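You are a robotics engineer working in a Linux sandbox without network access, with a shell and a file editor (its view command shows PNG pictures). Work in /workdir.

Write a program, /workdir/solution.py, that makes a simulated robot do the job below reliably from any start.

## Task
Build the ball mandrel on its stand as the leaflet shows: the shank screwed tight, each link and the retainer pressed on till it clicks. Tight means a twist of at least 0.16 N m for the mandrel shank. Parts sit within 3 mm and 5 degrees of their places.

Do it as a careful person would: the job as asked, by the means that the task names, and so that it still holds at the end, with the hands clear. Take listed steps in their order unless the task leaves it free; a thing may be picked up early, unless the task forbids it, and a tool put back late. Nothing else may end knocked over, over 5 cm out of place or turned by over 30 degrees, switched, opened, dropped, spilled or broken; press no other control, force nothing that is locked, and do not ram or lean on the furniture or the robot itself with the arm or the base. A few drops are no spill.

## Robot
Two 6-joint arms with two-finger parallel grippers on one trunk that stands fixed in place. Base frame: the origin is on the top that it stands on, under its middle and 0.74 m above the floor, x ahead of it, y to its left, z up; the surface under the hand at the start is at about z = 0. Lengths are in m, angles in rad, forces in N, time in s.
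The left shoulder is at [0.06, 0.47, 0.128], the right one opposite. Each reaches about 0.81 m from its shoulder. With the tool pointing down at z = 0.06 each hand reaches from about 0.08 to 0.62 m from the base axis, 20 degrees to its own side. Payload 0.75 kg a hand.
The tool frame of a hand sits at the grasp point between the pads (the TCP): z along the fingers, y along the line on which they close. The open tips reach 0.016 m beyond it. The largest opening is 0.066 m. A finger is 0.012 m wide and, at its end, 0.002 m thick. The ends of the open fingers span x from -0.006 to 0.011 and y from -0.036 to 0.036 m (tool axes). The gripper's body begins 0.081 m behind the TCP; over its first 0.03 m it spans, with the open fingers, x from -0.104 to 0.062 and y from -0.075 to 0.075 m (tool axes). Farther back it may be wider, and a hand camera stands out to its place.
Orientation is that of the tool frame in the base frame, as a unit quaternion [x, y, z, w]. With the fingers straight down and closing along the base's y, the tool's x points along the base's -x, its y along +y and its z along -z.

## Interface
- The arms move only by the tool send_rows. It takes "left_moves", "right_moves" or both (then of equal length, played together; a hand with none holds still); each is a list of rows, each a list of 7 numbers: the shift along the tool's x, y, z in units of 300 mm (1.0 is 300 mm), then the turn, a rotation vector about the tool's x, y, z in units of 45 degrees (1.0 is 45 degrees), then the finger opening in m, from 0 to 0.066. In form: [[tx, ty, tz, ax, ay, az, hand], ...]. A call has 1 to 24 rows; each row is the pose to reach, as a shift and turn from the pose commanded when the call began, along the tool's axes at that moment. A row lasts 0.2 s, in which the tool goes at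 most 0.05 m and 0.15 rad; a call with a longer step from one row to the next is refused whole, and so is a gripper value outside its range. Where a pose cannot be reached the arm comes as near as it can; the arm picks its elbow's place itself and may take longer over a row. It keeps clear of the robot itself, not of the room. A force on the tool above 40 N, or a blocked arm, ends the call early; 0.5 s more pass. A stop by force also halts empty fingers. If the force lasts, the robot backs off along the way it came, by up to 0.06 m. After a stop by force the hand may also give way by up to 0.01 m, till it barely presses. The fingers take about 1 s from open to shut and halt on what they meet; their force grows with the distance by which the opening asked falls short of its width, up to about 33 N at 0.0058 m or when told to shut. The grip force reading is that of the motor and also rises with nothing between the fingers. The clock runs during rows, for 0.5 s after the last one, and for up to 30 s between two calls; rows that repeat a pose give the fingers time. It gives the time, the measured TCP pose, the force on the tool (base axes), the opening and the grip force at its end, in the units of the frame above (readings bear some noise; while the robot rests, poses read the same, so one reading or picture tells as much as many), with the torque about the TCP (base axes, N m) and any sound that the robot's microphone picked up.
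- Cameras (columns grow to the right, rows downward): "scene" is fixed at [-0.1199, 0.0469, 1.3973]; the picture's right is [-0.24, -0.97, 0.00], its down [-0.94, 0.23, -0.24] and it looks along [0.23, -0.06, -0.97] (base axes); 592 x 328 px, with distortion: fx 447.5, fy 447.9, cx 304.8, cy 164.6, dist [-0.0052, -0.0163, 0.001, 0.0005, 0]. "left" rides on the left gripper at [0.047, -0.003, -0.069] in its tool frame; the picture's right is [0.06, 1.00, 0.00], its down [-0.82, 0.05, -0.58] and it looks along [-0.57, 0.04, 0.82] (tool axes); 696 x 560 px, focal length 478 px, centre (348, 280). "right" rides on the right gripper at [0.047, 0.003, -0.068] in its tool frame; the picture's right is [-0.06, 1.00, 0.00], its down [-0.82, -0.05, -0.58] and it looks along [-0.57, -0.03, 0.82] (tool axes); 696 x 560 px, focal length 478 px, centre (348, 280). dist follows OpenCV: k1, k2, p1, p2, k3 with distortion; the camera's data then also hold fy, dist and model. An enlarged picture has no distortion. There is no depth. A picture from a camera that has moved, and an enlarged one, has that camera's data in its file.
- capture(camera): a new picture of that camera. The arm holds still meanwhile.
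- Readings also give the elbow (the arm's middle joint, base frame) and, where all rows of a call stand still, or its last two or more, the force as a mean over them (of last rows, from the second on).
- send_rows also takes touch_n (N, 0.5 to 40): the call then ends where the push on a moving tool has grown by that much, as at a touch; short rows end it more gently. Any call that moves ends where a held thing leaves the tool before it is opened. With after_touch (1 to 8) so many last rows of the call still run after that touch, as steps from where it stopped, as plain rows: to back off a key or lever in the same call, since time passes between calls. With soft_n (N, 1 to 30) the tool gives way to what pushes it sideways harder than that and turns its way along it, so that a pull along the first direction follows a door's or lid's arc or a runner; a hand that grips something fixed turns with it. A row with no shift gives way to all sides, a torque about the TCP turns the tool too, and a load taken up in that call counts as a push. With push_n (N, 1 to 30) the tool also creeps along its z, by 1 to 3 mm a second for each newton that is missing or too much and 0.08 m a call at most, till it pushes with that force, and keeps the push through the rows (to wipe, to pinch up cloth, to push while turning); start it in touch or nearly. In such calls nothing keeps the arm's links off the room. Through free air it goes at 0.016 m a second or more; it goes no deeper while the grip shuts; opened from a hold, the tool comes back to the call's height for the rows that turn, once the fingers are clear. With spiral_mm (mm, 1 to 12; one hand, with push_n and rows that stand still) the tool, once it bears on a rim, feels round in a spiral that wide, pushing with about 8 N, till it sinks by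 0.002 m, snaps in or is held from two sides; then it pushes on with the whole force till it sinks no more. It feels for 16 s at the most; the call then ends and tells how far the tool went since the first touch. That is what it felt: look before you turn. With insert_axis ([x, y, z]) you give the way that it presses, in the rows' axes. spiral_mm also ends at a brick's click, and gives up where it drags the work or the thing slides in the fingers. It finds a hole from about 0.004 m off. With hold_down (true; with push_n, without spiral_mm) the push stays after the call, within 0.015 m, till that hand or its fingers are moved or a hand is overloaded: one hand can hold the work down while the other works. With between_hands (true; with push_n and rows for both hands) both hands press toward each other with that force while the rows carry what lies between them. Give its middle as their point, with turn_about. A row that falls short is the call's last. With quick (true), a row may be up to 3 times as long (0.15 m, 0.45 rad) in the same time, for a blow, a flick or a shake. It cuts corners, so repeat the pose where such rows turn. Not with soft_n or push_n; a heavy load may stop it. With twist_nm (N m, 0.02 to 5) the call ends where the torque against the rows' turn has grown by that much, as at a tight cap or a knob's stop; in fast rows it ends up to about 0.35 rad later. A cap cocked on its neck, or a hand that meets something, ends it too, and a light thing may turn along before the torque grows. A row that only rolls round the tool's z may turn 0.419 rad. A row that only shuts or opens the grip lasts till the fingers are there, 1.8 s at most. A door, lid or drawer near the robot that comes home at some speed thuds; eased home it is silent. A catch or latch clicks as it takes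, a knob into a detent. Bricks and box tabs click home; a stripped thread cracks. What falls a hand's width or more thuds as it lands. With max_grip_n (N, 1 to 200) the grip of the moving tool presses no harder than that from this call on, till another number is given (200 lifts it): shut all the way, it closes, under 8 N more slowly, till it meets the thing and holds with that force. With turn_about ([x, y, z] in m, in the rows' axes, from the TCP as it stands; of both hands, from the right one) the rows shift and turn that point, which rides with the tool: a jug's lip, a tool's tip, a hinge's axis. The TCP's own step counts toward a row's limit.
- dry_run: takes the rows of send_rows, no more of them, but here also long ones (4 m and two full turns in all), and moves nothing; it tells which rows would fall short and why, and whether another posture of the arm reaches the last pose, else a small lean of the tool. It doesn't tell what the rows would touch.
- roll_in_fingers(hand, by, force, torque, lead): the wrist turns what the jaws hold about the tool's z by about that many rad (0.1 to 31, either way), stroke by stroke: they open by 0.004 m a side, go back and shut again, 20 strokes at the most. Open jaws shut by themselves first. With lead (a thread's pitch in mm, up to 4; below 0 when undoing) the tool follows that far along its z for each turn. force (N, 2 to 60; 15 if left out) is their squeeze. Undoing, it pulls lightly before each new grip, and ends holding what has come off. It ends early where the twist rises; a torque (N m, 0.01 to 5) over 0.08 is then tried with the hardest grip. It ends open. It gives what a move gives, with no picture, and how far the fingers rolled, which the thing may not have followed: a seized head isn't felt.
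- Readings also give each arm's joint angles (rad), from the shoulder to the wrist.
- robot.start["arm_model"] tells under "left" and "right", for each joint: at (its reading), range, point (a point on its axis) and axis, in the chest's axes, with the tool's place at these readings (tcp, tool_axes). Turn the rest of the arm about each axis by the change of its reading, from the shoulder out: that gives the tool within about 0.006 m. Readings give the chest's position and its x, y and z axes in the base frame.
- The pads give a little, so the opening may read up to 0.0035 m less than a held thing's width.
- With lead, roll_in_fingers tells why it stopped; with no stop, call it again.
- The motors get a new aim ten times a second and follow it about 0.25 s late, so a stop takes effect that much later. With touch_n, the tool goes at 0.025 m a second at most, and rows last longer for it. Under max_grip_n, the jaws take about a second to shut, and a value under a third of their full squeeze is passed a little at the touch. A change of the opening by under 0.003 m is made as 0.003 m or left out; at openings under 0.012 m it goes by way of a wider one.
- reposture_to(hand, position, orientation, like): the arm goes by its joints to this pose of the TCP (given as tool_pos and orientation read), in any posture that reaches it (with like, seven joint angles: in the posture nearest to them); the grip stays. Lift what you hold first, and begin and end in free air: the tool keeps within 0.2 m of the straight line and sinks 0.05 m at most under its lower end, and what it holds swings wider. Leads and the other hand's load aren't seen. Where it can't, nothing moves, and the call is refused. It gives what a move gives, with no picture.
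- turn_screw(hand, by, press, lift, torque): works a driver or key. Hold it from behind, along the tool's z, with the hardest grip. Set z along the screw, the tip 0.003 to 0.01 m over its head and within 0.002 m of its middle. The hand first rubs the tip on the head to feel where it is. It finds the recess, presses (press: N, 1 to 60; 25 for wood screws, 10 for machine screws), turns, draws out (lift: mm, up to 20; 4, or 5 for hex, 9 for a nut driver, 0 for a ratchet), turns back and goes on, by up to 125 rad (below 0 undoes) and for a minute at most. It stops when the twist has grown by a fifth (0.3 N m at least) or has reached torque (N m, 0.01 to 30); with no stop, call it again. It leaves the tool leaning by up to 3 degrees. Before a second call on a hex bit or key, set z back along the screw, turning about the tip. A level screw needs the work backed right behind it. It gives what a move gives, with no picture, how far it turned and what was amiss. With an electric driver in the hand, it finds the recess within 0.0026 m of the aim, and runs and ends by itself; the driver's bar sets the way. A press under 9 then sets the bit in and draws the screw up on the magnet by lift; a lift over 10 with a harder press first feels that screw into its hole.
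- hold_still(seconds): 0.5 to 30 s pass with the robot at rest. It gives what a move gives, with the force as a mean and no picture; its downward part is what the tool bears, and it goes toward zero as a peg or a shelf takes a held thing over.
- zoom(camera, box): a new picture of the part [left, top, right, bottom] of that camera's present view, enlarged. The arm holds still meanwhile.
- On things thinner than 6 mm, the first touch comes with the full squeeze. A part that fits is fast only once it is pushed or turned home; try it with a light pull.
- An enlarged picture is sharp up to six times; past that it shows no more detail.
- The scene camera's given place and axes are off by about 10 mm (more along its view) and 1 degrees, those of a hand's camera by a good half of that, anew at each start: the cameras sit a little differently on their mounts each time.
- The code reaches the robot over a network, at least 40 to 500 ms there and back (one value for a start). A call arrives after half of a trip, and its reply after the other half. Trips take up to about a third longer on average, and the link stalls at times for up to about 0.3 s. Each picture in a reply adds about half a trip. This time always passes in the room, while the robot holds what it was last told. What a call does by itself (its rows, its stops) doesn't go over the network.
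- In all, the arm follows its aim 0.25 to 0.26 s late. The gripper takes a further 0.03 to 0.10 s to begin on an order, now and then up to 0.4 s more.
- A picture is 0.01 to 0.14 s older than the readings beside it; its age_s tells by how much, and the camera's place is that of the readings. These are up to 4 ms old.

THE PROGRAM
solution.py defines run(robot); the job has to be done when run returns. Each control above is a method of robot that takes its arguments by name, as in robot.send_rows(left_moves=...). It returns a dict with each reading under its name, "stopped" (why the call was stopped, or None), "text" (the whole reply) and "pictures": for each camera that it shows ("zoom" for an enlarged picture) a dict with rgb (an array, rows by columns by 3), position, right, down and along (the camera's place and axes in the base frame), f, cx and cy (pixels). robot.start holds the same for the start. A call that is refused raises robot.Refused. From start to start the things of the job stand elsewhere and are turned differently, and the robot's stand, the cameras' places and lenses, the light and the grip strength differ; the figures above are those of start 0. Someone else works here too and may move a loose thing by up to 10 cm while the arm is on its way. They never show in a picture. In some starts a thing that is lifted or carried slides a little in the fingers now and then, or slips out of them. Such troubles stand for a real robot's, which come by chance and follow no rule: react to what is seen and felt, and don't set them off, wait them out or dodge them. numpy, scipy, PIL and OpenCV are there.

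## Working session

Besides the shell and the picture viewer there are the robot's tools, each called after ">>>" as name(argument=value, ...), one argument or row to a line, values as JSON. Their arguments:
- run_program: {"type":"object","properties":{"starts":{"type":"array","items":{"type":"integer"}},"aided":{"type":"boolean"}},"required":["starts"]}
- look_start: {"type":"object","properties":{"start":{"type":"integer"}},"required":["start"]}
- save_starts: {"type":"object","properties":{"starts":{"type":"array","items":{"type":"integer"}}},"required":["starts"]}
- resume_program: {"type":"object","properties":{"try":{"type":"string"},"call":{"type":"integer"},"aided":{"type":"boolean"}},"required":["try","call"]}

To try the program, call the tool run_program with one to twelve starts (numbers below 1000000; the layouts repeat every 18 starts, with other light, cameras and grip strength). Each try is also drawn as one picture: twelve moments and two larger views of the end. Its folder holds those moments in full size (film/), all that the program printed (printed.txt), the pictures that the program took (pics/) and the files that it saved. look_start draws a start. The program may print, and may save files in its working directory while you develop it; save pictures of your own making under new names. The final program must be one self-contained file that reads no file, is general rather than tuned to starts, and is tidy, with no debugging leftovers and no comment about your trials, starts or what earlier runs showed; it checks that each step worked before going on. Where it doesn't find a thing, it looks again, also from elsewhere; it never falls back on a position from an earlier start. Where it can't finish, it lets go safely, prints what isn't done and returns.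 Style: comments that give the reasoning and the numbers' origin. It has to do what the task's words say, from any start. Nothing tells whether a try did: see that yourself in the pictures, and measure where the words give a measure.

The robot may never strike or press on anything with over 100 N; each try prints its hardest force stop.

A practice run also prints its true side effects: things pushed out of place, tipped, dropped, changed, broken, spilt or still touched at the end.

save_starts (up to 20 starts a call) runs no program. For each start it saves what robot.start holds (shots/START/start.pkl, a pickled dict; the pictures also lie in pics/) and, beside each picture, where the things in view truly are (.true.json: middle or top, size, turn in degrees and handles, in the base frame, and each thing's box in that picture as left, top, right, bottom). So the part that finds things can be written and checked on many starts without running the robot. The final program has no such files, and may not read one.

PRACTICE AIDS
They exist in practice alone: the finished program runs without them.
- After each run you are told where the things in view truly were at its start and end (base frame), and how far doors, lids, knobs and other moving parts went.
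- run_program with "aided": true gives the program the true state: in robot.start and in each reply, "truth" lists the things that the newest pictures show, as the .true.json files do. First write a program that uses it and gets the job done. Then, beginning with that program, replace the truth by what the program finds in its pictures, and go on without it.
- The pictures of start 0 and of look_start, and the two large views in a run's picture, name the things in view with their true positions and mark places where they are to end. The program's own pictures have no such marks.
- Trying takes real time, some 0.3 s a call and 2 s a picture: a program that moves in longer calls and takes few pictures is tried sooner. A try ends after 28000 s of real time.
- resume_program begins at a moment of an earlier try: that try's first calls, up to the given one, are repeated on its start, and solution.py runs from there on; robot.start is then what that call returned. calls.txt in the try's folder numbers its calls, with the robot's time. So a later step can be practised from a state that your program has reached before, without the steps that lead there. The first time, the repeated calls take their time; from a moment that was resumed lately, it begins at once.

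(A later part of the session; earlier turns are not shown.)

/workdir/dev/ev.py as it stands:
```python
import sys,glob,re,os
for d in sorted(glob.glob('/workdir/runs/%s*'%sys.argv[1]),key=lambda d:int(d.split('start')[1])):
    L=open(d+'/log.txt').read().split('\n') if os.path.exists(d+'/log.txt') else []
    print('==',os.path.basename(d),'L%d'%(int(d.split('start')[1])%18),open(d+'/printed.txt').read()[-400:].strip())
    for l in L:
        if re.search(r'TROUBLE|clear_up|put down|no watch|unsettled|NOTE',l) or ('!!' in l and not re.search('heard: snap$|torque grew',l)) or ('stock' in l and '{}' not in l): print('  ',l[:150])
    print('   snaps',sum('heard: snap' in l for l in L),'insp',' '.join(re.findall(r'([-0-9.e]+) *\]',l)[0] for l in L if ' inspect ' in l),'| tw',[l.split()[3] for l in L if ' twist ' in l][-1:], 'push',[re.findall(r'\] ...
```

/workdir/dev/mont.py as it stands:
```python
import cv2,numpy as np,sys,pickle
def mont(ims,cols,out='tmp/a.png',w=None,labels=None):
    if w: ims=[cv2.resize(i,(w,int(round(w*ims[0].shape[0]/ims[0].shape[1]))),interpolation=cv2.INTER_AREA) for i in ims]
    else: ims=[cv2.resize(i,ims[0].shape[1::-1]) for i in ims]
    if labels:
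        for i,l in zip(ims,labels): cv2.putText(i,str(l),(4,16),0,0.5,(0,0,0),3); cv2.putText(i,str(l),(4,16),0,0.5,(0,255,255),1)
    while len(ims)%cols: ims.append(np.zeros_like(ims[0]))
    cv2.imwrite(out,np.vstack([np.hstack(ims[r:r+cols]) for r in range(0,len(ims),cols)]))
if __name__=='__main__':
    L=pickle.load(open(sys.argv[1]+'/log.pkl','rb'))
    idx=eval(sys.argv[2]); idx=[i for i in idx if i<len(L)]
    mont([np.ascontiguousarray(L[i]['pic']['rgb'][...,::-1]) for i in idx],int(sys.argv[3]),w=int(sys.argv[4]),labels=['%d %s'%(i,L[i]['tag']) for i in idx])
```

>>> run_program(
  starts=[43,44,45,46,47,48,49,50,51,52,53,55],
)

```text
start 43: the program ran to its end; ended at 1495 s after 973 calls; force stops 0; side effects: none; picture: runs/026_start43/film.png
truly, at the start (base frame, m): mandrel ball middle [0.403, 0.304, 0.009], turned -71.0 degrees; mandrel ball middle [0.323, 0.053, 0.009], turned -154.0 degrees; mandrel ball middle [0.411, 0.196, 0.009], turned -144.0 degrees; mandrel shank middle [0.172, -0.177, 0.019], turned -90.0 degrees; steel mandrel link middle [0.285, -0.186, 0.01], turned 17.0 degrees; black mandrel link middle [0.237, -0.266, 0.01], turned -172.0 degrees; blue ball retainer middle [0.415, -0.33, 0.009], turned 114.0 degrees; leaflet middle [0.612, 0.048, 0.133], turned -77.0 degrees
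truly, at the end (base frame, m): mandrel ball middle [0.288, -0.072, 0.109], turned 30.0 degrees; mandrel ball middle [0.287, -0.069, 0.158], turned 86.0 degrees; mandrel ball middle [0.288, -0.072, 0.141], turned 132.0 degrees; mandrel shank middle [0.288, -0.072, 0.084], turned -25.0 degrees; steel mandrel link middle [0.288, -0.072, 0.139], turned 141.0 degrees; black mandrel link middle [0.237, -0.266, 0.01], turned -172.0 degrees; blue ball retainer middle [0.415, -0.33, 0.009], turned 114.0 degrees
Stopped: a ball sticks on its way down. Not done: ball, black link, ball, retainer.

start 44: the program ran to its end; ended at 954 s after 642 calls; force stops 0; side effects: none; picture: runs/026_start44/film.png
truly, at the start (base frame, m): mandrel ball middle [0.383, 0.201, 0.009], turned -112.0 degrees; mandrel ball middle [0.32, 0.112, 0.009], turned 90.0 degrees; mandrel ball middle [0.133, 0.167, 0.009], turned 134.0 degrees; mandrel shank middle [0.112, -0.09, 0.019], turned 170.0 degrees; steel mandrel link middle [0.158, -0.179, 0.01], turned -73.0 degrees; black mandrel link middle [0.355, -0.2, 0.01], turned -30.0 degrees; blue ball retainer middle [0.443, -0.202, 0.009], turned 120.0 degrees; leaflet middle [0.576, 0.056, 0.133], turned -89.0 degrees
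truly, at the end (base frame, m): mandrel ball middle [0.288, -0.072, 0.141], turned -77.0 degrees; mandrel ball middle [0.288, -0.072, 0.172], turned 123.0 degrees; mandrel ball middle [0.288, -0.072, 0.109], turned -57.0 degrees; mandrel shank middle [0.288, -0.072, 0.084], turned -11.0 degrees; steel mandrel link middle [0.288, -0.072, 0.139], turned 163.0 degrees; black mandrel link middle [0.288, -0.072, 0.171], turned 148.0 degrees; blue ball retainer middle [0.288, -0.072, 0.191], turned 90.0 degrees
The mandrel is built.

start 45: the program ran to its end; ended at 819 s after 508 calls; force stops 0; side effects: none; picture: runs/026_start45/film.png
truly, at the start (base frame, m): mandrel ball middle [0.05, 0.172, 0.009], turned 120.0 degrees; mandrel ball middle [0.09, 0.286, 0.009], turned -95.0 degrees; mandrel ball middle [0.119, 0.168, 0.009], turned -83.0 degrees; mandrel shank middle [0.139, -0.021, 0.019], turned 120.0 degrees; steel mandrel link middle [0.26, -0.082, 0.01], turned 134.0 degrees; black mandrel link middle [0.26, -0.002, 0.01], turned 46.0 degrees; blue ball retainer middle [0.127, -0.161, 0.009], turned -96.0 degrees; leaflet middle [0.556, -0.057, 0.133], turned -106.0 degrees
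truly, at the end (base frame, m): mandrel ball middle [0.238, 0.078, 0.141], turned -64.0 degrees; mandrel ball middle [0.238, 0.078, 0.109], turned 82.0 degrees; mandrel ball middle [0.238, 0.078, 0.172], turned 141.0 degrees; mandrel shank middle [0.238, 0.078, 0.084], turned -40.0 degrees; steel mandrel link middle [0.238, 0.078, 0.139], turned -48.0 degrees; black mandrel link middle [0.238, 0.078, 0.171], turned -47.0 degrees; blue ball retainer middle [0.238, 0.078, 0.191], turned 49.0 degrees
The mandrel is built.

start 46: the program ran to its end; ended at 782 s after 560 calls; force stops 1, the hardest at 42 N; side effects: none; picture: runs/026_start46/film.png
truly, at the start (base frame, m): mandrel ball middle [0.085, 0.224, 0.009], turned 128.0 degrees; mandrel ball middle [0.005, 0.091, 0.009], turned 146.0 degrees; mandrel ball middle [0.224, 0.112, 0.009], turned -123.0 degrees; mandrel shank middle [0.331, 0.256, 0.019], turned 132.0 degrees; steel mandrel link middle [0.183, -0.208, 0.01], turned -54.0 degrees; black mandrel link middle [0.148, -0.266, 0.01], turned 175.0 degrees; blue ball retainer middle [0.295, -0.202, 0.009], turned -25.0 degrees; leaflet middle [0.476, -0.078, 0.133], turned -95.0 degrees
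truly, at the end (base frame, m): mandrel ball middle [0.188, -0.073, 0.109], turned -26.0 degrees; mandrel ball middle [0.188, -0.072, 0.172], turned 111.0 degrees; mandrel ball middle [0.188, -0.072, 0.141], turned 23.0 degrees; mandrel shank middle [0.188, -0.072, 0.084], turned 29.0 degrees; steel mandrel link middle [0.188, -0.072, 0.139], turned -27.0 degrees; black mandrel link middle [0.188, -0.072, 0.171], turned -6.0 degrees; blue ball retainer middle [0.188, -0.072, 0.191], turned 148.0 degrees
The mandrel is built.

start 47: the program ran to its end; ended at 669 s after 372 calls; force stops 0; side effects: none; picture: runs/026_start47/film.png
truly, at the start (base frame, m): mandrel ball middle [0.484, 0.211, 0.009], turned -32.0 degrees; mandrel ball middle [0.347, -0.174, 0.009], turned -18.0 degrees; mandrel ball middle [0.151, 0.006, 0.009], turned -74.0 degrees; mandrel shank middle [0.238, 0.232, 0.019], turned 21.0 degrees; steel mandrel link middle [0.26, -0.256, 0.01], turned 35.0 degrees; black mandrel link middle [0.299, 0.04, 0.01], turned 162.0 degrees; blue ball retainer middle [0.408, -0.154, 0.009], turned -8.0 degrees; leaflet middle [0.555, -0.178, 0.133], turned -96.0 degrees
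truly, at the end (base frame, m): mandrel ball middle [0.288, -0.072, 0.109], turned -21.0 degrees; mandrel ball middle [0.36, -0.161, 0.009], turned -22.0 degrees; mandrel ball middle [0.144, -0.011, 0.009], turned -73.0 degrees; mandrel shank middle [0.288, -0.072, 0.084], turned -177.0 degrees; steel mandrel link middle [0.26, -0.256, 0.01], turned 35.0 degrees; black mandrel link middle [0.299, 0.04, 0.01], turned 162.0 degrees; blue ball retainer middle [0.408, -0.154, 0.009], turned -8.0 degrees; leaflet middle [0.555, -0.178, 0.133], turned -96.0 degrees
Stopped: there is no way to take a part that is needed. Not done: steel link, ball, black link, ball, retainer.

start 48: the program ran to its end; ended at 1246 s after 749 calls; force stops 0; side effects: none; picture: runs/026_start48/film.png
truly, at the start (base frame, m): mandrel ball middle [0.255, 0.24, 0.009], turned 49.0 degrees; mandrel ball middle [0.376, -0.154, 0.009], turned -152.0 degrees; mandrel ball middle [0.407, 0.252, 0.009], turned -46.0 degrees; mandrel shank middle [0.18, 0.095, 0.019], turned -139.0 degrees; steel mandrel link middle [0.384, 0.104, 0.01], turned -4.0 degrees; black mandrel link middle [0.252, -0.152, 0.01], turned 15.0 degrees; blue ball retainer middle [0.072, -0.266, 0.009], turned 17.0 degrees; leaflet middle [0.625, 0.05, 0.133], turned -87.0 degrees
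truly, at the end (base frame, m): mandrel ball middle [0.288, 0.028, 0.109], turned -3.0 degrees; mandrel ball middle [0.288, 0.028, 0.172], turned -77.0 degrees; mandrel ball middle [0.288, 0.028, 0.141], turned -135.0 degrees; mandrel shank middle [0.288, 0.028, 0.084], turned -149.0 degrees; steel mandrel link middle [0.288, 0.028, 0.139], turned -140.0 degrees; black mandrel link middle [0.288, 0.028, 0.171], turned 177.0 degrees; blue ball retainer middle [0.288, 0.028, 0.191], turned -154.0 degrees
The mandrel is built.

start 49: the program ran to its end; ended at 1101 s after 786 calls; force stops 0; side effects: none; picture: runs/026_start49/film.png
truly, at the start (base frame, m): mandrel ball middle [0.159, 0.168, 0.009], turned -146.0 degrees; mandrel ball middle [0.353, 0.283, 0.009], turned -102.0 degrees; mandrel ball middle [0.329, 0.194, 0.009], turned 38.0 degrees; mandrel shank middle [0.147, -0.13, 0.019], turned 46.0 degrees; steel mandrel link middle [0.31, -0.2, 0.01], turned -132.0 degrees; black mandrel link middle [0.208, 0.054, 0.01], turned 3.0 degrees; blue ball retainer middle [0.375, -0.009, 0.009], turned 108.0 degrees; leaflet middle [0.59, -0.13, 0.133], turned -86.0 degrees
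truly, at the end (base frame, m): mandrel ball middle [0.238, -0.022, 0.141], turned 24.0 degrees; mandrel ball middle [0.238, -0.022, 0.109], turned 25.0 degrees; mandrel ball middle [0.238, -0.022, 0.172], turned 63.0 degrees; mandrel shank middle [0.238, -0.022, 0.084], turned -20.0 degrees; black mandrel link middle [0.238, -0.022, 0.171], turned -38.0 degrees; blue ball retainer middle [0.238, -0.022, 0.191], turned 98.0 degrees
The mandrel is built.

start 50: the program ran to its end; ended at 1407 s after 831 calls; force stops 6, the hardest at 40 N; side effects: none; picture: runs/026_start50/film.png
truly, at the start (base frame, m): mandrel ball middle [0.452, -0.143, 0.009], turned 170.0 degrees; mandrel ball middle [0.409, 0.124, 0.009], turned 146.0 degrees; mandrel ball middle [0.505, -0.309, 0.009], turned 165.0 degrees; mandrel shank middle [0.553, -0.068, 0.019], turned 38.0 degrees; steel mandrel link middle [0.45, 0.251, 0.01], turned 0.0 degrees; black mandrel link middle [0.434, 0.302, 0.01], turned 13.0 degrees; blue ball retainer middle [0.316, 0.125, 0.009], turned 141.0 degrees; leaflet middle [0.18, 0.048, 0.133], turned 90.0 degrees
truly, at the end (base frame, m): mandrel ball middle [0.412, -0.027, 0.141], turned 131.0 degrees; mandrel ball middle [0.409, 0.124, 0.009], turned 146.0 degrees; mandrel ball middle [0.412, -0.028, 0.109], turned -116.0 degrees; mandrel shank middle [0.412, -0.028, 0.084], turned -49.0 degrees; steel mandrel link middle [0.412, -0.028, 0.139], turned 56.0 degrees; black mandrel link middle [0.412, -0.028, 0.172], turned 59.0 degrees; blue ball retainer middle [0.316, 0.125, 0.009], turned 141.0 degrees
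Stopped: the black link does not click home. Not done: black link, ball, retainer.

start 51: the program ran to its end; ended at 932 s after 544 calls; force stops 0; side effects: none; picture: runs/026_start51/film.png
truly, at the start (base frame, m): mandrel ball middle [0.319, 0.269, 0.009], turned -123.0 degrees; mandrel ball middle [0.186, 0.148, 0.009], turned -176.0 degrees; mandrel ball middle [0.069, 0.294, 0.009], turned 11.0 degrees; mandrel shank middle [0.171, -0.069, 0.02], turned -173.0 degrees; steel mandrel link middle [0.188, -0.168, 0.01], turned 65.0 degrees; black mandrel link middle [0.243, -0.254, 0.01], turned -26.0 degrees; blue ball retainer middle [0.342, -0.237, 0.009], turned 42.0 degrees; leaflet middle [0.515, -0.133, 0.133], turned -78.0 degrees
truly, at the end (base frame, m): mandrel ball middle [0.238, -0.022, 0.141], turned 4.0 degrees; mandrel ball middle [0.238, -0.022, 0.172], turned 25.0 degrees; mandrel ball middle [0.238, -0.023, 0.109], turned -176.0 degrees; mandrel shank middle [0.238, -0.022, 0.084], turned 148.0 degrees; steel mandrel link middle [0.238, -0.022, 0.139], turned -52.0 degrees; black mandrel link middle [0.238, -0.022, 0.171], turned -22.0 degrees; blue ball retainer middle [0.238, -0.022, 0.191], turned -128.0 degrees; leaflet middle [0.515, -0.133, 0.133], turned -78.0 degrees
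The mandrel is built.

start 52: the program ran to its end; ended at 1162 s after 754 calls; force stops 0; side effects: none; picture: runs/026_start52/film.png
truly, at the start (base frame, m): mandrel ball middle [0.341, 0.337, 0.009], turned -123.0 degrees; mandrel ball middle [0.179, 0.076, 0.009], turned -99.0 degrees; mandrel ball middle [0.231, 0.201, 0.009], turned -92.0 degrees; mandrel shank middle [0.398, 0.085, 0.019], turned 83.0 degrees; steel mandrel link middle [0.136, -0.272, 0.01], turned -88.0 degrees; black mandrel link middle [0.154, -0.203, 0.01], turned -17.0 degrees; blue ball retainer middle [0.33, -0.149, 0.009], turned -55.0 degrees; leaflet middle [0.579, -0.064, 0.133], turned -93.0 degrees
truly, at the end (base frame, m): mandrel ball middle [0.288, 0.028, 0.109], turned 37.0 degrees; mandrel ball middle [0.288, 0.028, 0.172], turned -166.0 degrees; mandrel ball middle [0.288, 0.028, 0.141], turned 107.0 degrees; mandrel shank middle [0.288, 0.028, 0.084], turned 23.0 degrees; steel mandrel link middle [0.288, 0.028, 0.139], turned -40.0 degrees; black mandrel link middle [0.288, 0.028, 0.171], turned 168.0 degrees; blue ball retainer middle [0.288, 0.028, 0.191], turned 21.0 degrees
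The mandrel is built.

start 53: the program ran to its end; ended at 823 s after 562 calls; force stops 0; side effects: none; picture: runs/026_start53/film.png
truly, at the start (base frame, m): mandrel ball middle [0.031, 0.179, 0.009], turned 101.0 degrees; mandrel ball middle [0.235, 0.301, 0.009], turned 93.0 degrees; mandrel ball middle [0.343, 0.303, 0.009], turned 80.0 degrees; mandrel shank middle [0.291, 0.143, 0.019], turned -147.0 degrees; steel mandrel link middle [0.296, -0.128, 0.01], turned -51.0 degrees; black mandrel link middle [0.204, -0.145, 0.01], turned 65.0 degrees; blue ball retainer middle [0.302, -0.205, 0.009], turned -138.0 degrees; leaflet middle [0.54, -0.11, 0.133], turned -73.0 degrees
truly, at the end (base frame, m): mandrel ball middle [0.238, -0.022, 0.141], turned -74.0 degrees; mandrel ball middle [0.238, -0.022, 0.109], turned -127.0 degrees; mandrel ball middle [0.238, -0.022, 0.172], turned -154.0 degrees; mandrel shank middle [0.238, -0.022, 0.084], turned -156.0 degrees; steel mandrel link middle [0.238, -0.022, 0.139], turned -25.0 degrees; black mandrel link middle [0.238, -0.022, 0.171], turned -20.0 degrees; blue ball retainer middle [0.238, -0.022, 0.191], turned 81.0 degrees
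The mandrel is built.

start 55: the program ran to its end; ended at 1152 s after 801 calls; force stops 0; side effects: none; picture: runs/026_start55/film.png
truly, at the start (base frame, m): mandrel ball middle [0.087, 0.059, 0.009], turned -87.0 degrees; mandrel ball middle [0.195, -0.107, 0.009], turned 147.0 degrees; mandrel ball middle [0.367, 0.212, 0.009], turned -75.0 degrees; mandrel shank middle [0.106, -0.056, 0.019], turned 157.0 degrees; steel mandrel link middle [0.347, -0.215, 0.01], turned -3.0 degrees; black mandrel link middle [0.416, -0.081, 0.01], turned 135.0 degrees; blue ball retainer middle [0.374, -0.303, 0.009], turned 31.0 degrees; leaflet middle [0.605, -0.071, 0.133], turned -77.0 degrees
truly, at the end (base frame, m): mandrel ball middle [0.288, -0.072, 0.109], turned -9.0 degrees; mandrel ball middle [0.288, -0.072, 0.141], turned -82.0 degrees; mandrel ball middle [0.288, -0.072, 0.172], turned -37.0 degrees; mandrel shank middle [0.288, -0.072, 0.084], turned -145.0 degrees; steel mandrel link middle [0.288, -0.072, 0.139], turned 132.0 degrees; black mandrel link middle [0.288, -0.072, 0.171], turned -17.0 degrees; blue ball retainer middle [0.288, -0.072, 0.191], turned -86.0 degrees
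The mandrel is built.
```

```bash
cd /workdir; python3 dev/ev.py 026 | cut -c1-150 | head -120
```

```text
== 026_start43 L7 Stopped: a ball sticks on its way down. Not done: ball, black link, ball, retainer.
    156  280.9 TROUBLE the ball lies otherwise than it seemed
    277  461.1   !! left stopped in row 8 (left hand): the held thing left the tool; the commanded pose is now the measured one
    277  461.1 TROUBLE the ball slipped out of the fingers
    339  538.2 TROUBLE the ball did not stay on
    452  725.6 stock; missing {'ball': 1}
    500  788.0 TROUBLE the stack cannot be made out
    503  793.0   unsettled [-0.3  2.3  9.7 -0.6 -0.1  0.3] 6 6
    507  801.9 put down ball [ 0.139 -0.012  0.02 ] 0
    634  999.4 stock; missing {'ball': 1}
    674 1053.5 TROUBLE the stack cannot be made out
    681 1067.1 put down ball [0.198 0.079 0.021] 1
    870 1344.4 TROUBLE a ball sticks on its way down
    912 1402.7 TROUBLE a ball sticks on its way down
    941 1446.0 TROUBLE a ball sticks on its way down
    971 1490.3 TROUBLE a ball sticks on its way down
   snaps 1 insp 7.1 0.7 0.51 1.93 0.52 17.15 18.29 18.07 18.41 18.21 18.5 18.35 18.69 | tw ['0.41'] push ['15.4']
== 026_start44 L8 The mandrel is built.
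    165  249.9   unsettled [0.4 0.4 3.3 0.1 0.1 0. ] 1.2 3
    174  267.3   unsettled [-1.2  1.1  4.4  0.2  0.2  0.1] 1.2 3
    506  760.5 TROUBLE the ball is no longer where it was
   snaps 3 insp 7.25 0.78 0.53 1.99 0.17 0.02 1.52 -0.46 -0.13 1.49 0. | tw ['0.34'] push ['19.5', '16.2', '14.9']
== 026_start45 L9 The mandrel is built.
    121  201.6   unsettled [-0.  -0.8 -0.1  0.3  0.1  0.1] 0.7 2
   snaps 3 insp 7.19 0.22 -0.06 1.11 -0.3 -0.15 0.98 -0.25 -0.24 1.81 0.34 | tw ['0.33'] push ['25.3', '24.5', '18.7']
== 026_start46 L10 The mandrel is built.
     90  149.4   unsettled [ 1.   0.5 11.4  0.7 -0.4 -1.7] 6 6
    266  404.5   !! right stops so far: 1, the hardest at 42 N | stopped in row 3 (right hand): the force on the tool passed its limit at 42 N (the re
    390  568.8   !! right heard: snap, snap | stops so far: 1, the hardest at 42 N
    552  768.7   !! right heard: snap | stops so far: 1, the hardest at 42 N
   snaps 2 insp 7.31 0.65 0.52 1.68 -0.03 -0.2 0.97 -0.23 -0.2 1.86 0.46 | tw ['0.37'] push ['17.9', '25.8']
== 026_start47 L11 Stopped: there is no way to take a part that is needed. Not done: steel link, ball, black link, ball, retainer.
    121  235.5   unsettled [ 0.4  0.1 -3.5 -0.4  0.1  0.2] 1.2 3
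    166  324.8   !! right stopped in row 8 (right hand): the held thing left the tool; the commanded pose is now the measured one
    166  324.8 TROUBLE the ball slipped out of the fingers
    219  408.4 TROUBLE the ball cannot be made out in the fingers
    225  423.1 put down ball [ 0.14  -0.01   0.021] 0
    278  505.9 TROUBLE the ball cannot be made out in the fingers
    285  520.1 put down ball [ 0.096 -0.116  0.02 ] 0
    356  632.4 TROUBLE the steel link is no longer where it was
    364  650.5 TROUBLE the steel link is no longer where it was
    372  655.9 TROUBLE there is no way to take a part that is needed
    372  655.9 TROUBLE there is no way to take a part that is needed
    372  655.9 TROUBLE there is no way to take a part that is needed
    372  655.9 TROUBLE there is no way to take a part that is needed
    372  655.9 TROUBLE there is no way to take a part that is needed
    372  655.9 TROUBLE there is no way to take a part that is needed
   snaps 0 insp 7.07 0.73 0.4 | tw ['0.27'] push []
== 026_start48 L12 The mandrel is built.
     69  141.6   unsettled [ 0.5  0.1  1.3 -0.   0.6  0.8] 1 1.2
    265  469.4   !! left heard: thud | stopped in row 15 (left hand): the held thing left the tool; the commanded pose is now the measured one
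    265  469.4 TROUBLE the ball slipped out of the fingers
   snaps 3 insp 7.26 0.09 -0.15 1.28 -0.66 -0.34 1.13 -0.45 -0.23 1.85 0.11 | tw ['0.48'] push ['16.6', '25.1', '20.2']
== 026_start49 L13 The mandrel is built.
    173  296.8 TROUBLE the ball is no longer where it was
    190  324.7   !! left stopped in row 6 (left hand): the held thing left the tool; the commanded pose is now the measured one
    190  324.7 TROUBLE the ball slipped out of the fingers
    371  575.5   unsettled [-1.1 -0.2 -0.1 -0.1  0.  -0.6] 1 1.2
    533  755.0 TROUBLE the black link does not go on
    540  767.6 put down black link [ 0.117 -0.117  0.022] 103
    655  924.0   !! left heard: thud | stopped in row 12 (left hand): the held thing left the tool; the commanded pose is now the measured one
    655  924.0 TROUBLE the ball slipped out of the fingers
   snaps 3 insp 7.06 0.67 0.44 1.43 0.32 0.13 0.95 -0.61 -0.19 1.64 0.03 | tw ['0.34'] push ['20.4', '16.8', '22.1']
== 026_start50 L14 Stopped: the black link does not click home. Not done: black link, ball, retainer.
     75  138.7   !! right stops so far: 1, the hardest at 40 N | stopped in row 7 (right hand): the force on the tool passed its limit at 40 N (the re
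     75  138.7 TROUBLE the right arm was stopped on its way
     77  141.1   !! right stops so far: 2, the hardest at 40 N | stopped in row 6 (right hand): the force on the tool passed its limit at 40 N (the re
     77  141.1   clear_up: the right arm was stopped on its way
     79  143.3   !! right stops so far: 3, the hardest at 40 N | stopped in row 6 (right hand): the force on the tool passed its limit at 40 N (the re
     79  143.3   clear_up: the right arm was stopped on its way
     81  145.6   !! right stops so far: 4, the hardest at 40 N | stopped in row 6 (right hand): the force on the tool passed its limit at 40 N (the re
     81  145.6   clear_up: the right arm was stopped on its way
     81  145.6 TROUBLE there is no way to the stand with the shank
     83  148.0   !! right stops so far: 5, the hardest at 40 N | stopped in row 6 (right hand): the force on the tool passed its limit at 40 N (the re
     83  148.0   clear_up: the right arm was stopped on its way
     85  150.3   !! right stops so far: 6, the hardest at 40 N | stopped in row 6 (right hand): the force on the tool passed its limit at 40 N (the re
     85  150.3   clear_up: the right arm was stopped on its way
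     89  163.7 TROUBLE there is no way to the stand with the shank
     92  171.1 put down shank [ 0.182 -0.278  0.028] 90
    190  338.4   unsettled [ 0.7  1.1  4.   0.4 -0.3 -0.3] 1.2 3
    199  356.0   unsettled [ 0.7  0.1  7.8  0.1 -0.4 -0.1] 1.2 3
    348  606.5 TROUBLE the steel link does not click home
    385  669.9   !! right heard: snap | stops so far: 6, the hardest at 40 N
    512  873.5 TROUBLE the black link does not click home
    553  945.5 TROUBLE the black link does not click home
    592 1010.3 TROUBLE the black link does not click home
    634 1080.5 TROUBLE the black link does not click home
    686 1164.4 TROUBLE the black link does not click home
    714 1204.0   unsettled [ 0.7 -0.4  1.3  0.3 -0.4 -0.1] 0.7 2
    737 1247.7 TROUBLE the black link does not click home
    778 1319.0 TROUBLE the black link does not click home
    829 1401.7 TROUBLE the black link does not click home
   snaps 1 insp 7.04 0.08 -0.37 1.09 0.71 0.85 -0.28 -0.22 1.1 0.67 0.45 0.65 0.64 0.58 0.68 0.55 0.48 0.63 0.56 0.6 0.55 0.58 0.49 0.6 | tw ['0.4'] p
== 026_start51 L15 The mandrel is built.
    170  321.6   !! left stopped in row 6 (left hand): the held thing left the tool; the commanded pose is now the measured one
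    170  321.6 TROUBLE the ball slipped out of the fingers
   snaps 3 insp 7.08 0.48 0.29 1.22 0.38 0.32 1.45 -0.09 -0.05 1.7 0.43 | tw ['0.27'] push ['21.5', '16.5', '27.7']
== 026_start52 L16 The mandrel is built.
    564  883.8   unsettled [-0.8  0.2  2.6 -0.2 -0.2  0.1] 0.7 2
   snaps 3 insp 7.23 0.1 11.04 -0.29 1.27 -0.02 -0.32 1.13 -0.4 -0.23 1.88 0.33 | tw ['0.26'] push ['17.9', '21.8', '23.5']
== 026_start53 L17 The mandrel is built.
     90  157.4   !! left left hand out of reach, approached as far as the arm can: row 1 (row 1: the arm would meet the robot's body; short by 0.005 m
     90  157.4 TROUBLE the left hand met something
    127  215.8   unsettled [-0.7 -0.   4.6 -0.1  0.1  0.4] 1.2 3
    248  392.8   unsettled [-0.2 -0.8  6.4  0.5 -0.5 -0.1] 6 6
   snaps 3 insp 7.18 0.63 0.33 1.52 -0.09 -0.06 0.89 -0.46 -0.19 1.74 0.49 | tw ['0.3'] push ['27.0', '14.2', '20.9']
== 026_start55 L1 The mandrel is built.
     64  124.7 put down shank [0.23  0.064 0.027] 90
    140  232.4   unsettled [ 0.4  0.8  0.5  0.1 -0.1 -0.1] 0.7 2
    192  326.9 TROUBLE the ball is no longer where it was
   snaps 3 insp 7.06 0.53 0.2 1.37 -0.14 12.16 -0.35 1.17 -0.53 -0.24 1.81 0.09 | tw ['0.35'] push ['12.7', '17.6', '24.2']
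```

```bash
cd /workdir && awk '$1>=277 && $1<=502' runs/026_start43/log.txt | grep -v '^ *[0-9]* *[0-9.]*      \[\|identified\|checkpoint' | cut -c1-150; ls runs/026_start43/s*stack* | wc -l;  ls runs/026_start43/ | grep -n 'stack' | sed -n '20,40p' | tr '\n' ' '
```

```text
 277  461.1   !! left stopped in row 8 (left hand): the held thing left the tool; the commanded pose is now the measured one
 277  461.1 TROUBLE the ball slipped out of the fingers
 281  464.8 stock; missing {}
 283  471.2 pick ball left slant 25 cost 1.0 open 0.055 [ 0.86  0.4   1.81 -0.55  0.92  1.71] [0.405 0.201 0.009]
 285  472.3   loose 0.94 [-1.9 -3.6  1.9] -0.09 0.94
 288  475.5   loose 0.96 [ 0.3 -0.   1.5] -0.09 0.96
 296  485.3   shut 0.0359 [ 0.4  1.2 -0.4  0.3  0.1  0.1] -0.1
 298  487.6   held 0.93 [ 3.4  0.1 11.6] slant 24.2 side 0.0 w 0.0359
 300  492.3 carry ball 290 0.01 [ 1.18  0.53  1.12  0.02  1.08 -0.05]
 302  496.8   watch right 0.3
 307  500.8   held 0.99 [ 4.8  0.1 15.5] slant 24.0 side -0.1 w 0.0356
 307  500.8    view 0.83 0.99 stack [-2.1  0.1 -0.5] seen [ 2.1 -0.1  0.5] cam [1.9 0.9 0.5] tilt [ 0.  0. -0.]
 307  500.8    view 0.77 0.94 stack [-1.4  0.6  0.1] seen [ 0.4 -2.5  1.2] cam [-1.9  0.7 -1.9] tilt [ 0.1 -0.5  0. ]
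 307  500.8   mouth off [ 2.2 -0.4  0.3] at [ 2.  -1.   2.9]
 327  525.3   held 0.96 [ 4.7  0.  15.5] slant 25.4 side -0.0 w 0.0356
 327  525.3    view 0.78 0.96 stack [-2.3  1.2  0.4] seen [ 2.3 -1.2 -0.4] cam [1.6 0.7 2. ] tilt [ 0. -0. -0.]
 327  525.3    view 0.74 0.96 stack [-1.3  0.6  0.5] seen [ 0.6 -2.7  1.7] cam [-2.1  1.1 -2.1] tilt [ 0.2 -0.6 -0. ]
 327  525.3   mouth off [ 2.2 -0.5  0.5] at [  1.7  -2.5 -10.7]
 331  530.6    view 0.52 0.33 stack [-1.2  1.   0.5] seen [-2.5 -5.6 14.2] cam [ -1.3  11.5 -10.3] tilt [ 0.8  3.3 -0. ]
 333  535.2   watch left 0.13
 335  535.2    view 0.46 0.19 stack [-0.2  0.1  1.1] seen [-1.1  5.2  4. ] cam [-1.   1.9 -6.3] tilt [-1.1  2.3  0. ]
 335  535.2    view 0.52 0.31 stack [-1.3  0.8  0.5] seen [-2.  -5.  13.9] cam [-1.3 11.4 -9.4] tilt [ 0.7  3.3 -0. ]
 337  538.2   watch right 0.02
 339  538.2    view 0.45 0.2 stack [-0.1  0.   1.1] seen [-1.1  4.1  3.5] cam [-1.   1.8 -5.2] tilt [-1.3  3.3  0. ]
 339  538.2    view 0.51 0.26 stack [-1.3  0.8  0.5] seen [ 0.  -3.6 12.6] cam [-2.  11.  -6.8] tilt [-1.  -0.4  0. ]
 339  538.2 TROUBLE the ball did not stay on
 452  725.6 stock; missing {'ball': 1}
 454  730.6 pick ball left slant 25 cost 1.04 open 0.055 [ 1.18  0.5   1.64 -0.52  0.9   1.49] [0.316 0.056 0.009]
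 456  731.7   loose 0.94 [-1.6 -0.6  1.2] 0.26 0.76
 460  736.0   loose 0.96 [-0.1  0.   0.8] 0.25 0.78
 463  740.5   shut 0.0359 [-0.7  0.8  0.5 -0.3 -0.3  0.3] -0.3
 465  742.8   held 0.93 [ 4.2  0.  10.7] slant 23.7 side 0.0 w 0.0359
 467  747.8 carry ball 290 0.01 [ 1.18  0.54  1.1   0.02  1.09 -0.05]
 469  752.3   watch right 0.3
 476  758.3   held 0.92 [ 4.1 -0.  10.8] slant 24.0 side -0.1 w 0.0356
 476  758.3    view 0.36 0.92 stack [-2.3  0.6 -0.2] seen [ 2.3 -0.6  0.2] cam [1.9 0.9 1.1] tilt [ 0. -0. -0.]
 476  758.3    view 0.52 0.94 stack [-1.3  1.1  0.4] seen [ 0.6 -2.1  1.3] cam [-1.8  0.9 -1.6] tilt [ 0.1 -0.5 -0. ]
 476  758.3   mouth off [ 1.6 -0.9  0.8] at [ 2.6 -1.1 10.7]
 500  788.0   held 0.84 [ 4.2  0.  10.7] slant 24.0 side -0.1 w 0.0359
 500  788.0    view 0.42 0.84 stack [-2.   1.1  0.6] seen [ 2.  -1.1 -0.6] cam [1.4 0.4 1.8] tilt [-0.  0. -0.]
 500  788.0    view 0.42 0.96 stack [-3.5 -1.7  2.1] seen [ 2.8  0.  -0.3] cam [-2.1  0.4  1.9] tilt [ 0.1 -0.6  0. ]
 500  788.0 TROUBLE the stack cannot be made out
46
83:s068_stack.jpg 84:s069_stack.jpg 85:s070_stack.jpg 86:s071_stack.jpg 87:s072_stack.jpg 88:s073_stack.jpg 89:s074_stack.jpg 178:s163_stack.jpg 179:s164_stack.jpg 181:s166_stack.jpg 182:s167_stack.jpg 273:s258_stack.jpg 274:s259_stack.jpg 276:s261_stack.jpg 277:s262_stack.jpg 347:s332_stack.jpg 348:s333_stack.jpg 350:s335_stack.jpg 351:s336_stack.jpg 352:s337_stack.jpg 355:s340_stack.jpg 
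```

```bash
cd /workdir && cat > dev/pk.py <<'E'
import sys,glob,cv2,os; sys.path.insert(0,'/workdir/dev')
from mont import mont
fs=[]
for a in sys.argv[2:]:
    r,ns=a.split(':')
    for n in ns.split(','): fs+=glob.glob('/workdir/runs/%s/s%03d_*'%(r,int(n)))
c=int(sys.argv[1]); mont([cv2.imread(f) for f in fs],c,'/workdir/tmp/a.png',w=1500//c,labels=[f.split('/')[3].split('start')[1]+os.path.basename(f)[:-4] for f in fs])
E
python3 dev/pk.py 4 026_start43:68,69,70,71,163,164,166,167; awk '$1>=166 && $1<=372' runs/026_start47/log.txt | grep -v '^ *[0-9]* *[0-9.]*      \[\|checkpoint' | cut -c1-150 | grep -v 'TROUBLE there' ; grep 'steel' runs/026_start47/log.txt | head -3; ls runs/026_start47 | grep '^s0' | tail -52 | tr '\n' ' '
```

```text
 166  324.8   !! right stopped in row 8 (right hand): the held thing left the tool; the commanded pose is now the measured one
 166  324.8 TROUBLE the ball slipped out of the fingers
 170  329.9   identified ball 0.91 [ 0.355 -0.166  0.009] 0 [0.63 0.61]
 170  329.9 stock; missing {}
 172  341.0 pick ball left slant 25 cost 1.03 open 0.055 [ 1.22  0.45  1.72  0.54  0.85 -1.47] [0.146 0.003 0.009]
 173  341.0   loose 0.94 [1.6 1.7 1.8] 0.01 0.99
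 177  346.3   loose 0.97 [-0.3  0.2  1.7] 0.08 1.0
 181  353.1   shut 0.0356 [ 0.6  0.4 -0.5 -0.1  0.2  0.2] 0.5
 183  355.6   held 0.9 [ 4.2 -0.1 11.6] slant 24.1 side -0.3 w 0.0356
 185  360.8 carry ball 290 0.01 [ 1.17  0.57  1.15  0.03  1.   -0.06]
 187  365.8   watch right 0.3
 195  374.1   held 0.93 [ 4.1 -0.1 11.7] slant 23.9 side -0.5 w 0.0356
 195  374.1    view 0.65 0.93 stack [ 0.2  1.1 -0.9] seen [-0.2 -1.1  0.9] cam [-0.6  1.2  0.3] tilt [-0.  0. -0.]
 195  374.1    view 0.48 0.0 stack [-3.6 -2.8 -0.6] seen [ 8.7 -2.   0.5] cam [-7.7  2.1  4.1] tilt [-0.3 -0.2 -0. ]
 195  374.1   mouth off [-0.1 -1.2  0.7] at [ 0.9 -1.1  8. ]
 219  408.4   held 0.87 [ 4.1 -0.1 11.5] slant 29.9 side -0.5 w 0.0356
 219  408.4    view 0.38 0.86 stack [ 0.3  0.5 -1.2] seen [-0.3 -0.5  1.2] cam [-0.5  1.2 -0.3] tilt [-0. -0. -0.]
 219  408.4    view 0.94 0.0 stack [ 2.3 -0.4  3.7] seen [-3.3  1.3 -3.7] cam [ 3.2 -4.  -0. ] tilt [0.1 0.1 0. ]
 219  408.4 TROUBLE the ball cannot be made out in the fingers
 225  423.1 put down ball [ 0.14  -0.01   0.021] 0
 242  448.6   identified ball 0.86 [ 0.138 -0.014  0.009] 0 [0.43 0.55]
 242  448.6 stock; missing {}
 244  457.2 pick ball left slant 25 cost 1.03 open 0.055 [ 0.7   0.49  1.66 -0.5   0.8   1.28] [0.483 0.206 0.009]
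 245  457.2   loose 0.93 [-2.3 -1.6  0.3] 0.08 0.84
 248  461.1   loose 0.93 [ 0.2 -0.3 -0.1] 0.1 0.83
 252  467.7   shut 0.0364 [-1.3 -0.2  1.   0.2  0.  -0.2] 0.2
 254  470.1   held 0.92 [ 4.9 -0.1 10. ] slant 24.5 side -0.2 w 0.0364
 256  475.1 carry ball 290 0.01 [ 1.18  0.57  1.16  0.03  0.99 -0.05]
 258  480.2   watch right 0.3
 262  483.2   held 0.88 [ 4.9 -0.1 10. ] slant 24.4 side -0.3 w 0.0364
 262  483.2    view 0.64 0.87 stack [ 0.   1.2 -1. ] seen [-0.  -1.2  1. ] cam [-0.5  1.4  0.4] tilt [-0.  0. -0.]
 262  483.2    view 0.96 0.0 stack [ 2.7 -0.8  3.8] seen [ 0.6 -3.2 -5.8] cam [-2.7 -6.   0. ] tilt [-0.5  0.1 -0. ]
 262  483.2   mouth off [ 0.1 -1.3  0.8] at [ 2.2 -2.   6.8]
 278  505.9   held 0.76 [ 5.7 -0.1  9.5] slant 23.9 side -0.1 w 0.0359
 278  505.9    view 0.42 0.89 stack [ 0.1 -0.8 -1.8] seen [-0.1  0.8  1.9] cam [ 0.2  1.2 -1.6] tilt [-0.1 -0.   0. ]
 278  505.9    view 1.0 0.0 stack [ 1.4 -1.7 -0.7] seen [ 2.2 -5.  -6.4] cam [-5.2 -6.6 -0. ] tilt [-1.3  0.6  0. ]
 278  505.9 TROUBLE the ball cannot be made out in the fingers
 285  520.1 put down ball [ 0.096 -0.116  0.02 ] 0
 306  551.6   identified ball 0.89 [ 0.097 -0.119  0.009] 0 [0.39 0.55]
 306  551.6 stock; missing {}
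 308  560.5 pick ball right slant 25 cost 0.95 open 0.055 [ 1.54  0.46  1.71 -0.13  1.39  2.89] [ 0.097 -0.119  0.009]
 309  560.5   loose 0.98 [0.1 0.7 3.3] 0.56 0.73
 313  565.8   loose 0.99 [-0.1  0.3  3.4] 0.56 0.73
 317  572.4   shut 0.0361 [-0.7  0.1  0.4  0.5  0.2  0.6] 3.3
 319  574.8   held 0.89 [5.2 0.  9.3] slant 25.7 side 0.8 w 0.0361
 322  583.2 carry ball 60 0.1 [ 1.05  0.11  1.88  0.02  0.71 -0.01]
 324  587.9   watch left 0.28
 328  590.9   held 0.92 [5.3 0.1 9.4] slant 25.8 side 0.7 w 0.0359
 328  590.9    view 0.74 0.84 stack [ 2.  -0.6 -0.6] seen [-2.3  6.1  1.5] cam [ 1.4 -0.6 -6.5] tilt [-1.  -0.6  0. ]
 328  590.9    view 0.66 0.93 stack [ 1.3 -1.2 -1.6] seen [-1.3  1.2  1.6] cam [ 1.8  1.5 -0.5] tilt [-0. -0.  0.]
 328  590.9   mouth off [-0.4  2.7  0.3] at [-0.3  1.1  9.3]
 346  616.5   held 0.69 [5.4 0.  9.2] slant 25.3 side 0.6 w 0.0359
 346  616.5    view 0.74 0.81 stack [ 1.8 -0.9  0.2] seen [-2.1  6.3  1. ] cam [ 1.7 -1.1 -6.4] tilt [-1.2 -0.4 -0. ]
 346  616.5    view 0.55 0.82 stack [ 1.7  0.4 -2.1] seen [-1.7 -0.4  2.1] cam [ 1.2  1.2 -2.1] tilt [-0.  0.  0.]
 346  616.5   mouth off [ 0.1  2.6 -0.8] at [ -0.1  -0.1 -28.4]
 351  622.7    view 0.74 0.77 stack [ 1.8 -1.2 -0.3] seen [-3.2  5.1  3.2] cam [-0.   1.  -6.7] tilt [-0.4 -0.1  0. ]
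 351  622.7    view 0.62 0.81 stack [ 2.7  0.9 -2.4] seen [-2.1 -3.6  4.2] cam [-0.1  1.7 -5.7] tilt [ 1.1 -0.1  0. ]
 351  622.7   inspect ball [-0.1  -0.19  0.4 ]
 351  622.7 stock; missing {}
 355  632.4 pick steel link right slant 78 cost 0.99 open 0.042 [0.77 0.28 2.02 0.08 1.27 0.15] [ 0.248 -0.265  0.011]
 356  632.4   loose 0.51 [-0.9  3.  -3.4] 0.42 0.05
 356  632.4 TROUBLE the steel link is no longer where it was
 361  637.6   identified steel link 0.73 [ 0.248 -0.265  0.011] 103 [0.33 0.04]
 361  637.6 stock; missing {}
 363  650.5 pick steel link right slant 78 cost 0.99 open 0.042 [0.77 0.28 2.02 0.08 1.27 0.15] [ 0.248 -0.265  0.011]
 364  650.5   loose 0.52 [-0.6  2.3 -4.5] 0.42 0.05
 364  650.5 TROUBLE the steel link is no longer where it was
 372  655.9   identified steel link 0.56 [ 0.327 -0.073  0.011] 103 [0.42 0.16]
 372  655.9 stock; missing {}
 372  655.9 stock; missing {}
 372  655.9 stock; missing {}
 372  655.9 stock; missing {}
 372  655.9 stock; missing {}
 372  655.9 stock; missing {}
  51   97.7   identified steel link 0.73 [ 0.248 -0.265  0.011] 103 [0.35 0.05]
 355  632.4 pick steel link right slant 78 cost 0.99 open 0.042 [0.77 0.28 2.02 0.08 1.27 0.15] [ 0.248 -0.265  0.011]
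 356  632.4 TROUBLE the steel link is no longer where it was
s022_held.jpg s023_stack.jpg s024_held.jpg s025_stack.jpg s026_stack.jpg s027_stack.jpg s028_top.jpg s029_top.jpg s030_stack.jpg s031_loose.jpg s032_loose.jpg s033_spot.jpg s034_loose.jpg s035_loose.jpg s036_held.jpg s037_held.jpg s038_stack.jpg s039_stack.jpg s040_held.jpg s041_stack.jpg s042_stack.jpg s043_spot.jpg s044_loose.jpg s045_loose.jpg s046_held.jpg s047_held.jpg s048_stack.jpg s049_stack.jpg s050_held.jpg s051_stack.jpg s052_stack.jpg s053_spot.jpg s054_loose.jpg s055_loose.jpg s056_held.jpg s057_held.jpg s058_stack.jpg s059_stack.jpg s060_held.jpg s061_stack.jpg s062_stack.jpg s063_stack.jpg s064_stack.jpg s065_loose.jpg s066_spot.jpg s067_spot.jpg s068_loose.jpg s069_spot.jpg s070_spot.jpg s071_spot.jpg s072_spot.jpg s073_spot.jpg 
```

View /workdir/tmp/a.png

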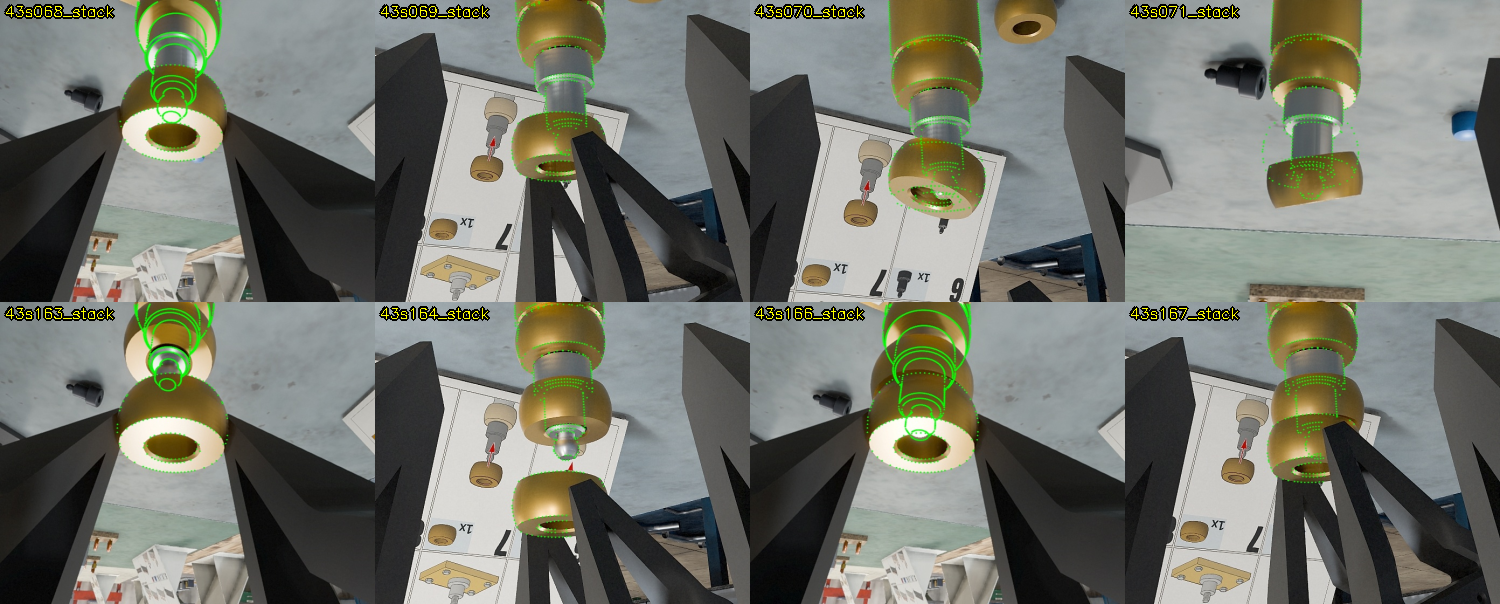

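```bash
cd /workdir && python3 dev/pk.py 4 026_start47:49,65,68,73 026_start50:$(ls runs/026_start50 | grep '_top' | sed -n '3,6p' | cut -c2-4 | sed 's/^0*//' | tr '\n' ',' | sed 's/,$//'); awk '$1>=305 && $1<=553' runs/026_start50/log.txt | grep 'above\|push\|top\|inspect' | cut -c1-120 | awk '/push/{n++; if(n%2) next} 1'
```

```text
 314  542.3   inspect steel link [-0.35  0.24  1.09]
 319  555.2 above steel link right 45 12 1.99 [ 0.91  0.67  0.83 -0.03  1.44  0.12]
 322  557.9   top 0.76 [-0.4  0.2 -0.3 -0.1 -0.6]
 324  560.3   top 0.84 [-0.8  0.1 -0.4 -0.2 -0.6]
 328  567.8    push [ 1.8 -0.5  0.3 -0.3  0.5] 6.5 [7.5 9.8 7.7] 
 330  571.8    push [ 1.6 -1.1  0.6 -0.8  1.1] 9.7 [ 4.9  6.1 10.7] 
 332  575.9    push [ 1.3 -1.4  0.7 -1.5  1.6] 13.2 [ 2.7  3.8 14.1] 
 334  579.9    push [ 0.2 -2.1  1.8 -2.2  2.2] 16.3 [ 2.5  3.2 17.1] 
 336  583.9    push [-0.3 -2.7  3.9 -3.   2.7] 18.9 [ 2.2  2.6 19.6] 
 338  588.0    push [-0.3 -2.7  4.1 -3.2  3. ] 26.0 [-1.1 -1.7 26.7] 
 340  592.0    push [-0.5 -2.8  4.3 -3.5  3.2] 32.5 [-3.4 -4.  33.2] 
 342  595.5    push [-0.6 -2.9  4.3 -3.8  3.5] 36.2 [-4.8 -6.3 36.9] 
 348  606.5   inspect steel link [ 0.24 -0.04  0.71]
 353  615.8   inspect steel link [ 0.25 -0.09  0.85]
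 355  622.3 above steel link right 45 12 1.98 [ 0.91  0.67  0.83 -0.03  1.44  0.12]
 357  623.7   top 0.76 [-0.4 -0.2  0.2 -0.1 -0.6]
 361  629.0   top 0.85 [-0.6 -0.3  0.1 -0.1 -0.6]
 374  647.6    push [ 0.5 -1.5 -3.1 -1.2  0.8] 5.9 [ 9.3 12.2  7.1] 
 376  651.7    push [ 0.5 -1.4 -3.1 -2.   1.5] 7.1 [3.3 5.4 7.2] 
 378  655.7    push [ 0.1 -1.9 -2.8 -2.4  1.7] 13.0 [ 4.2  6.4 14. ] 
 380  659.8    push [-0.6 -2.5 -1.9 -3.3  2.3] 16.3 [ 4.3  5.7 17.2] 
 382  663.8    push [-0.3 -2.6  2.2 -3.5  2.5] 18.5 [ 2.7  3.8 19.3] 
 384  667.9    push [-1.2 -3.2  5.3 -3.8  2.7] 20.2 [-2.1 -1.8 20.8] 
 385  669.9   !! right heard: snap | stops so far: 6, the hardest at 40 N
 391  681.2   inspect steel link [ 0.13 -0.03 -0.28]
 434  742.2   inspect ball [ 0.17  0.35 -0.22]
 475  807.4   inspect black link [ 0.03 -0.6   1.1 ]
 480  820.6 above black link right 45 24 2.45 [ 0.92  0.47  1.1  -0.06  1.16  0.15]
 482  821.8   top 0.79 [-0.   0.1 -1.4 -0.4 -0.4]
 487  827.9   top 0.7 [-0.1 -0.  -1.2 -0.3 -0.5]
 491  834.3    push [ 2.1 -1.5 -0.3 -0.2  0.4] 3.5 [7.  9.7 5.2] 
 493  838.4    push [ 2.  -1.2 -0.3 -1.1  1.1] 7.7 [4.9 7.3 9.2] 
 495  842.4    push [ 1.6 -2.  -0.1 -1.4  1.5] 11.9 [ 1.5  2.8 12.9] 
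 497  846.4    push [ 1.3 -2.2  0.2 -2.5  2.2] 15.5 [ 0.9  1.6 16.3] 
 499  850.5    push [ 0.2 -2.8  1.2 -3.   2.7] 19.9 [ 0.8  1.6 20.6] 
 501  854.5    push [-0.4 -3.6  3.6 -3.3  3.1] 23.3 [-0.5 -0.6 23.8] 
 503  858.6    push [-0.6 -3.7  3.8 -3.9  3.5] 30.8 [-3.4 -4.  31. ] 
 505  862.0    push [-0.9 -4.   4.  -4.2  3.8] 34.5 [-6.1 -7.  34.5] 
 512  873.5   inspect black link [ 0.12 -0.    0.67]
 517  882.4   inspect black link [ 0.13 -0.01  0.45]
 519  887.8 above black link right 45 24 2.45 [ 0.92  0.47  1.1  -0.06  1.16  0.15]
 522  890.5   top 0.77 [-0.1  0.  -0.8 -0.6 -0.2]
 527  896.6   top 0.74 [-0.3  0.3 -0.4 -0.3 -0.5]
 531  903.2    push [ 1.7 -1.1 -0.8 -0.2 -0. ] 1.9 [ 8.3 10.8  3.7] 
 533  907.3    push [ 1.9 -0.6 -0.7 -1.   0.6] 6.4 [6.4 8.7 8.1] 
 535  911.3    push [ 1.6 -0.8 -0.7 -1.6  1. ] 9.2 [ 2.   2.5 10.2] 
 537  915.4    push [ 1.4 -0.9 -0.4 -2.3  1.6] 14.3 [ 1.6  2.  15.2] 
 539  919.4    push [ 0.3 -1.9  0.7 -3.   2.2] 17.0 [-0.4 -0.9 17.4] 
 541  923.5    push [-0.6 -3.1  3.8 -3.5  2.6] 21.1 [-0.2 -0.2 21.6] 
 543  927.5    push [-0.7 -3.2  4.  -4.   3. ] 28.3 [-2.6 -3.  28.6] 
 545  931.4    push [-0.9 -3.3  4.1 -4.5  3.6] 33.5 [-3.4 -4.6 33.6] 
 547  934.9    push [-1.1 -3.6  4.2 -4.7  3.8] 36.8 [-5.4 -6.4 36.9] 
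 553  945.5   inspect black link [-0.15  0.1   0.65]
```

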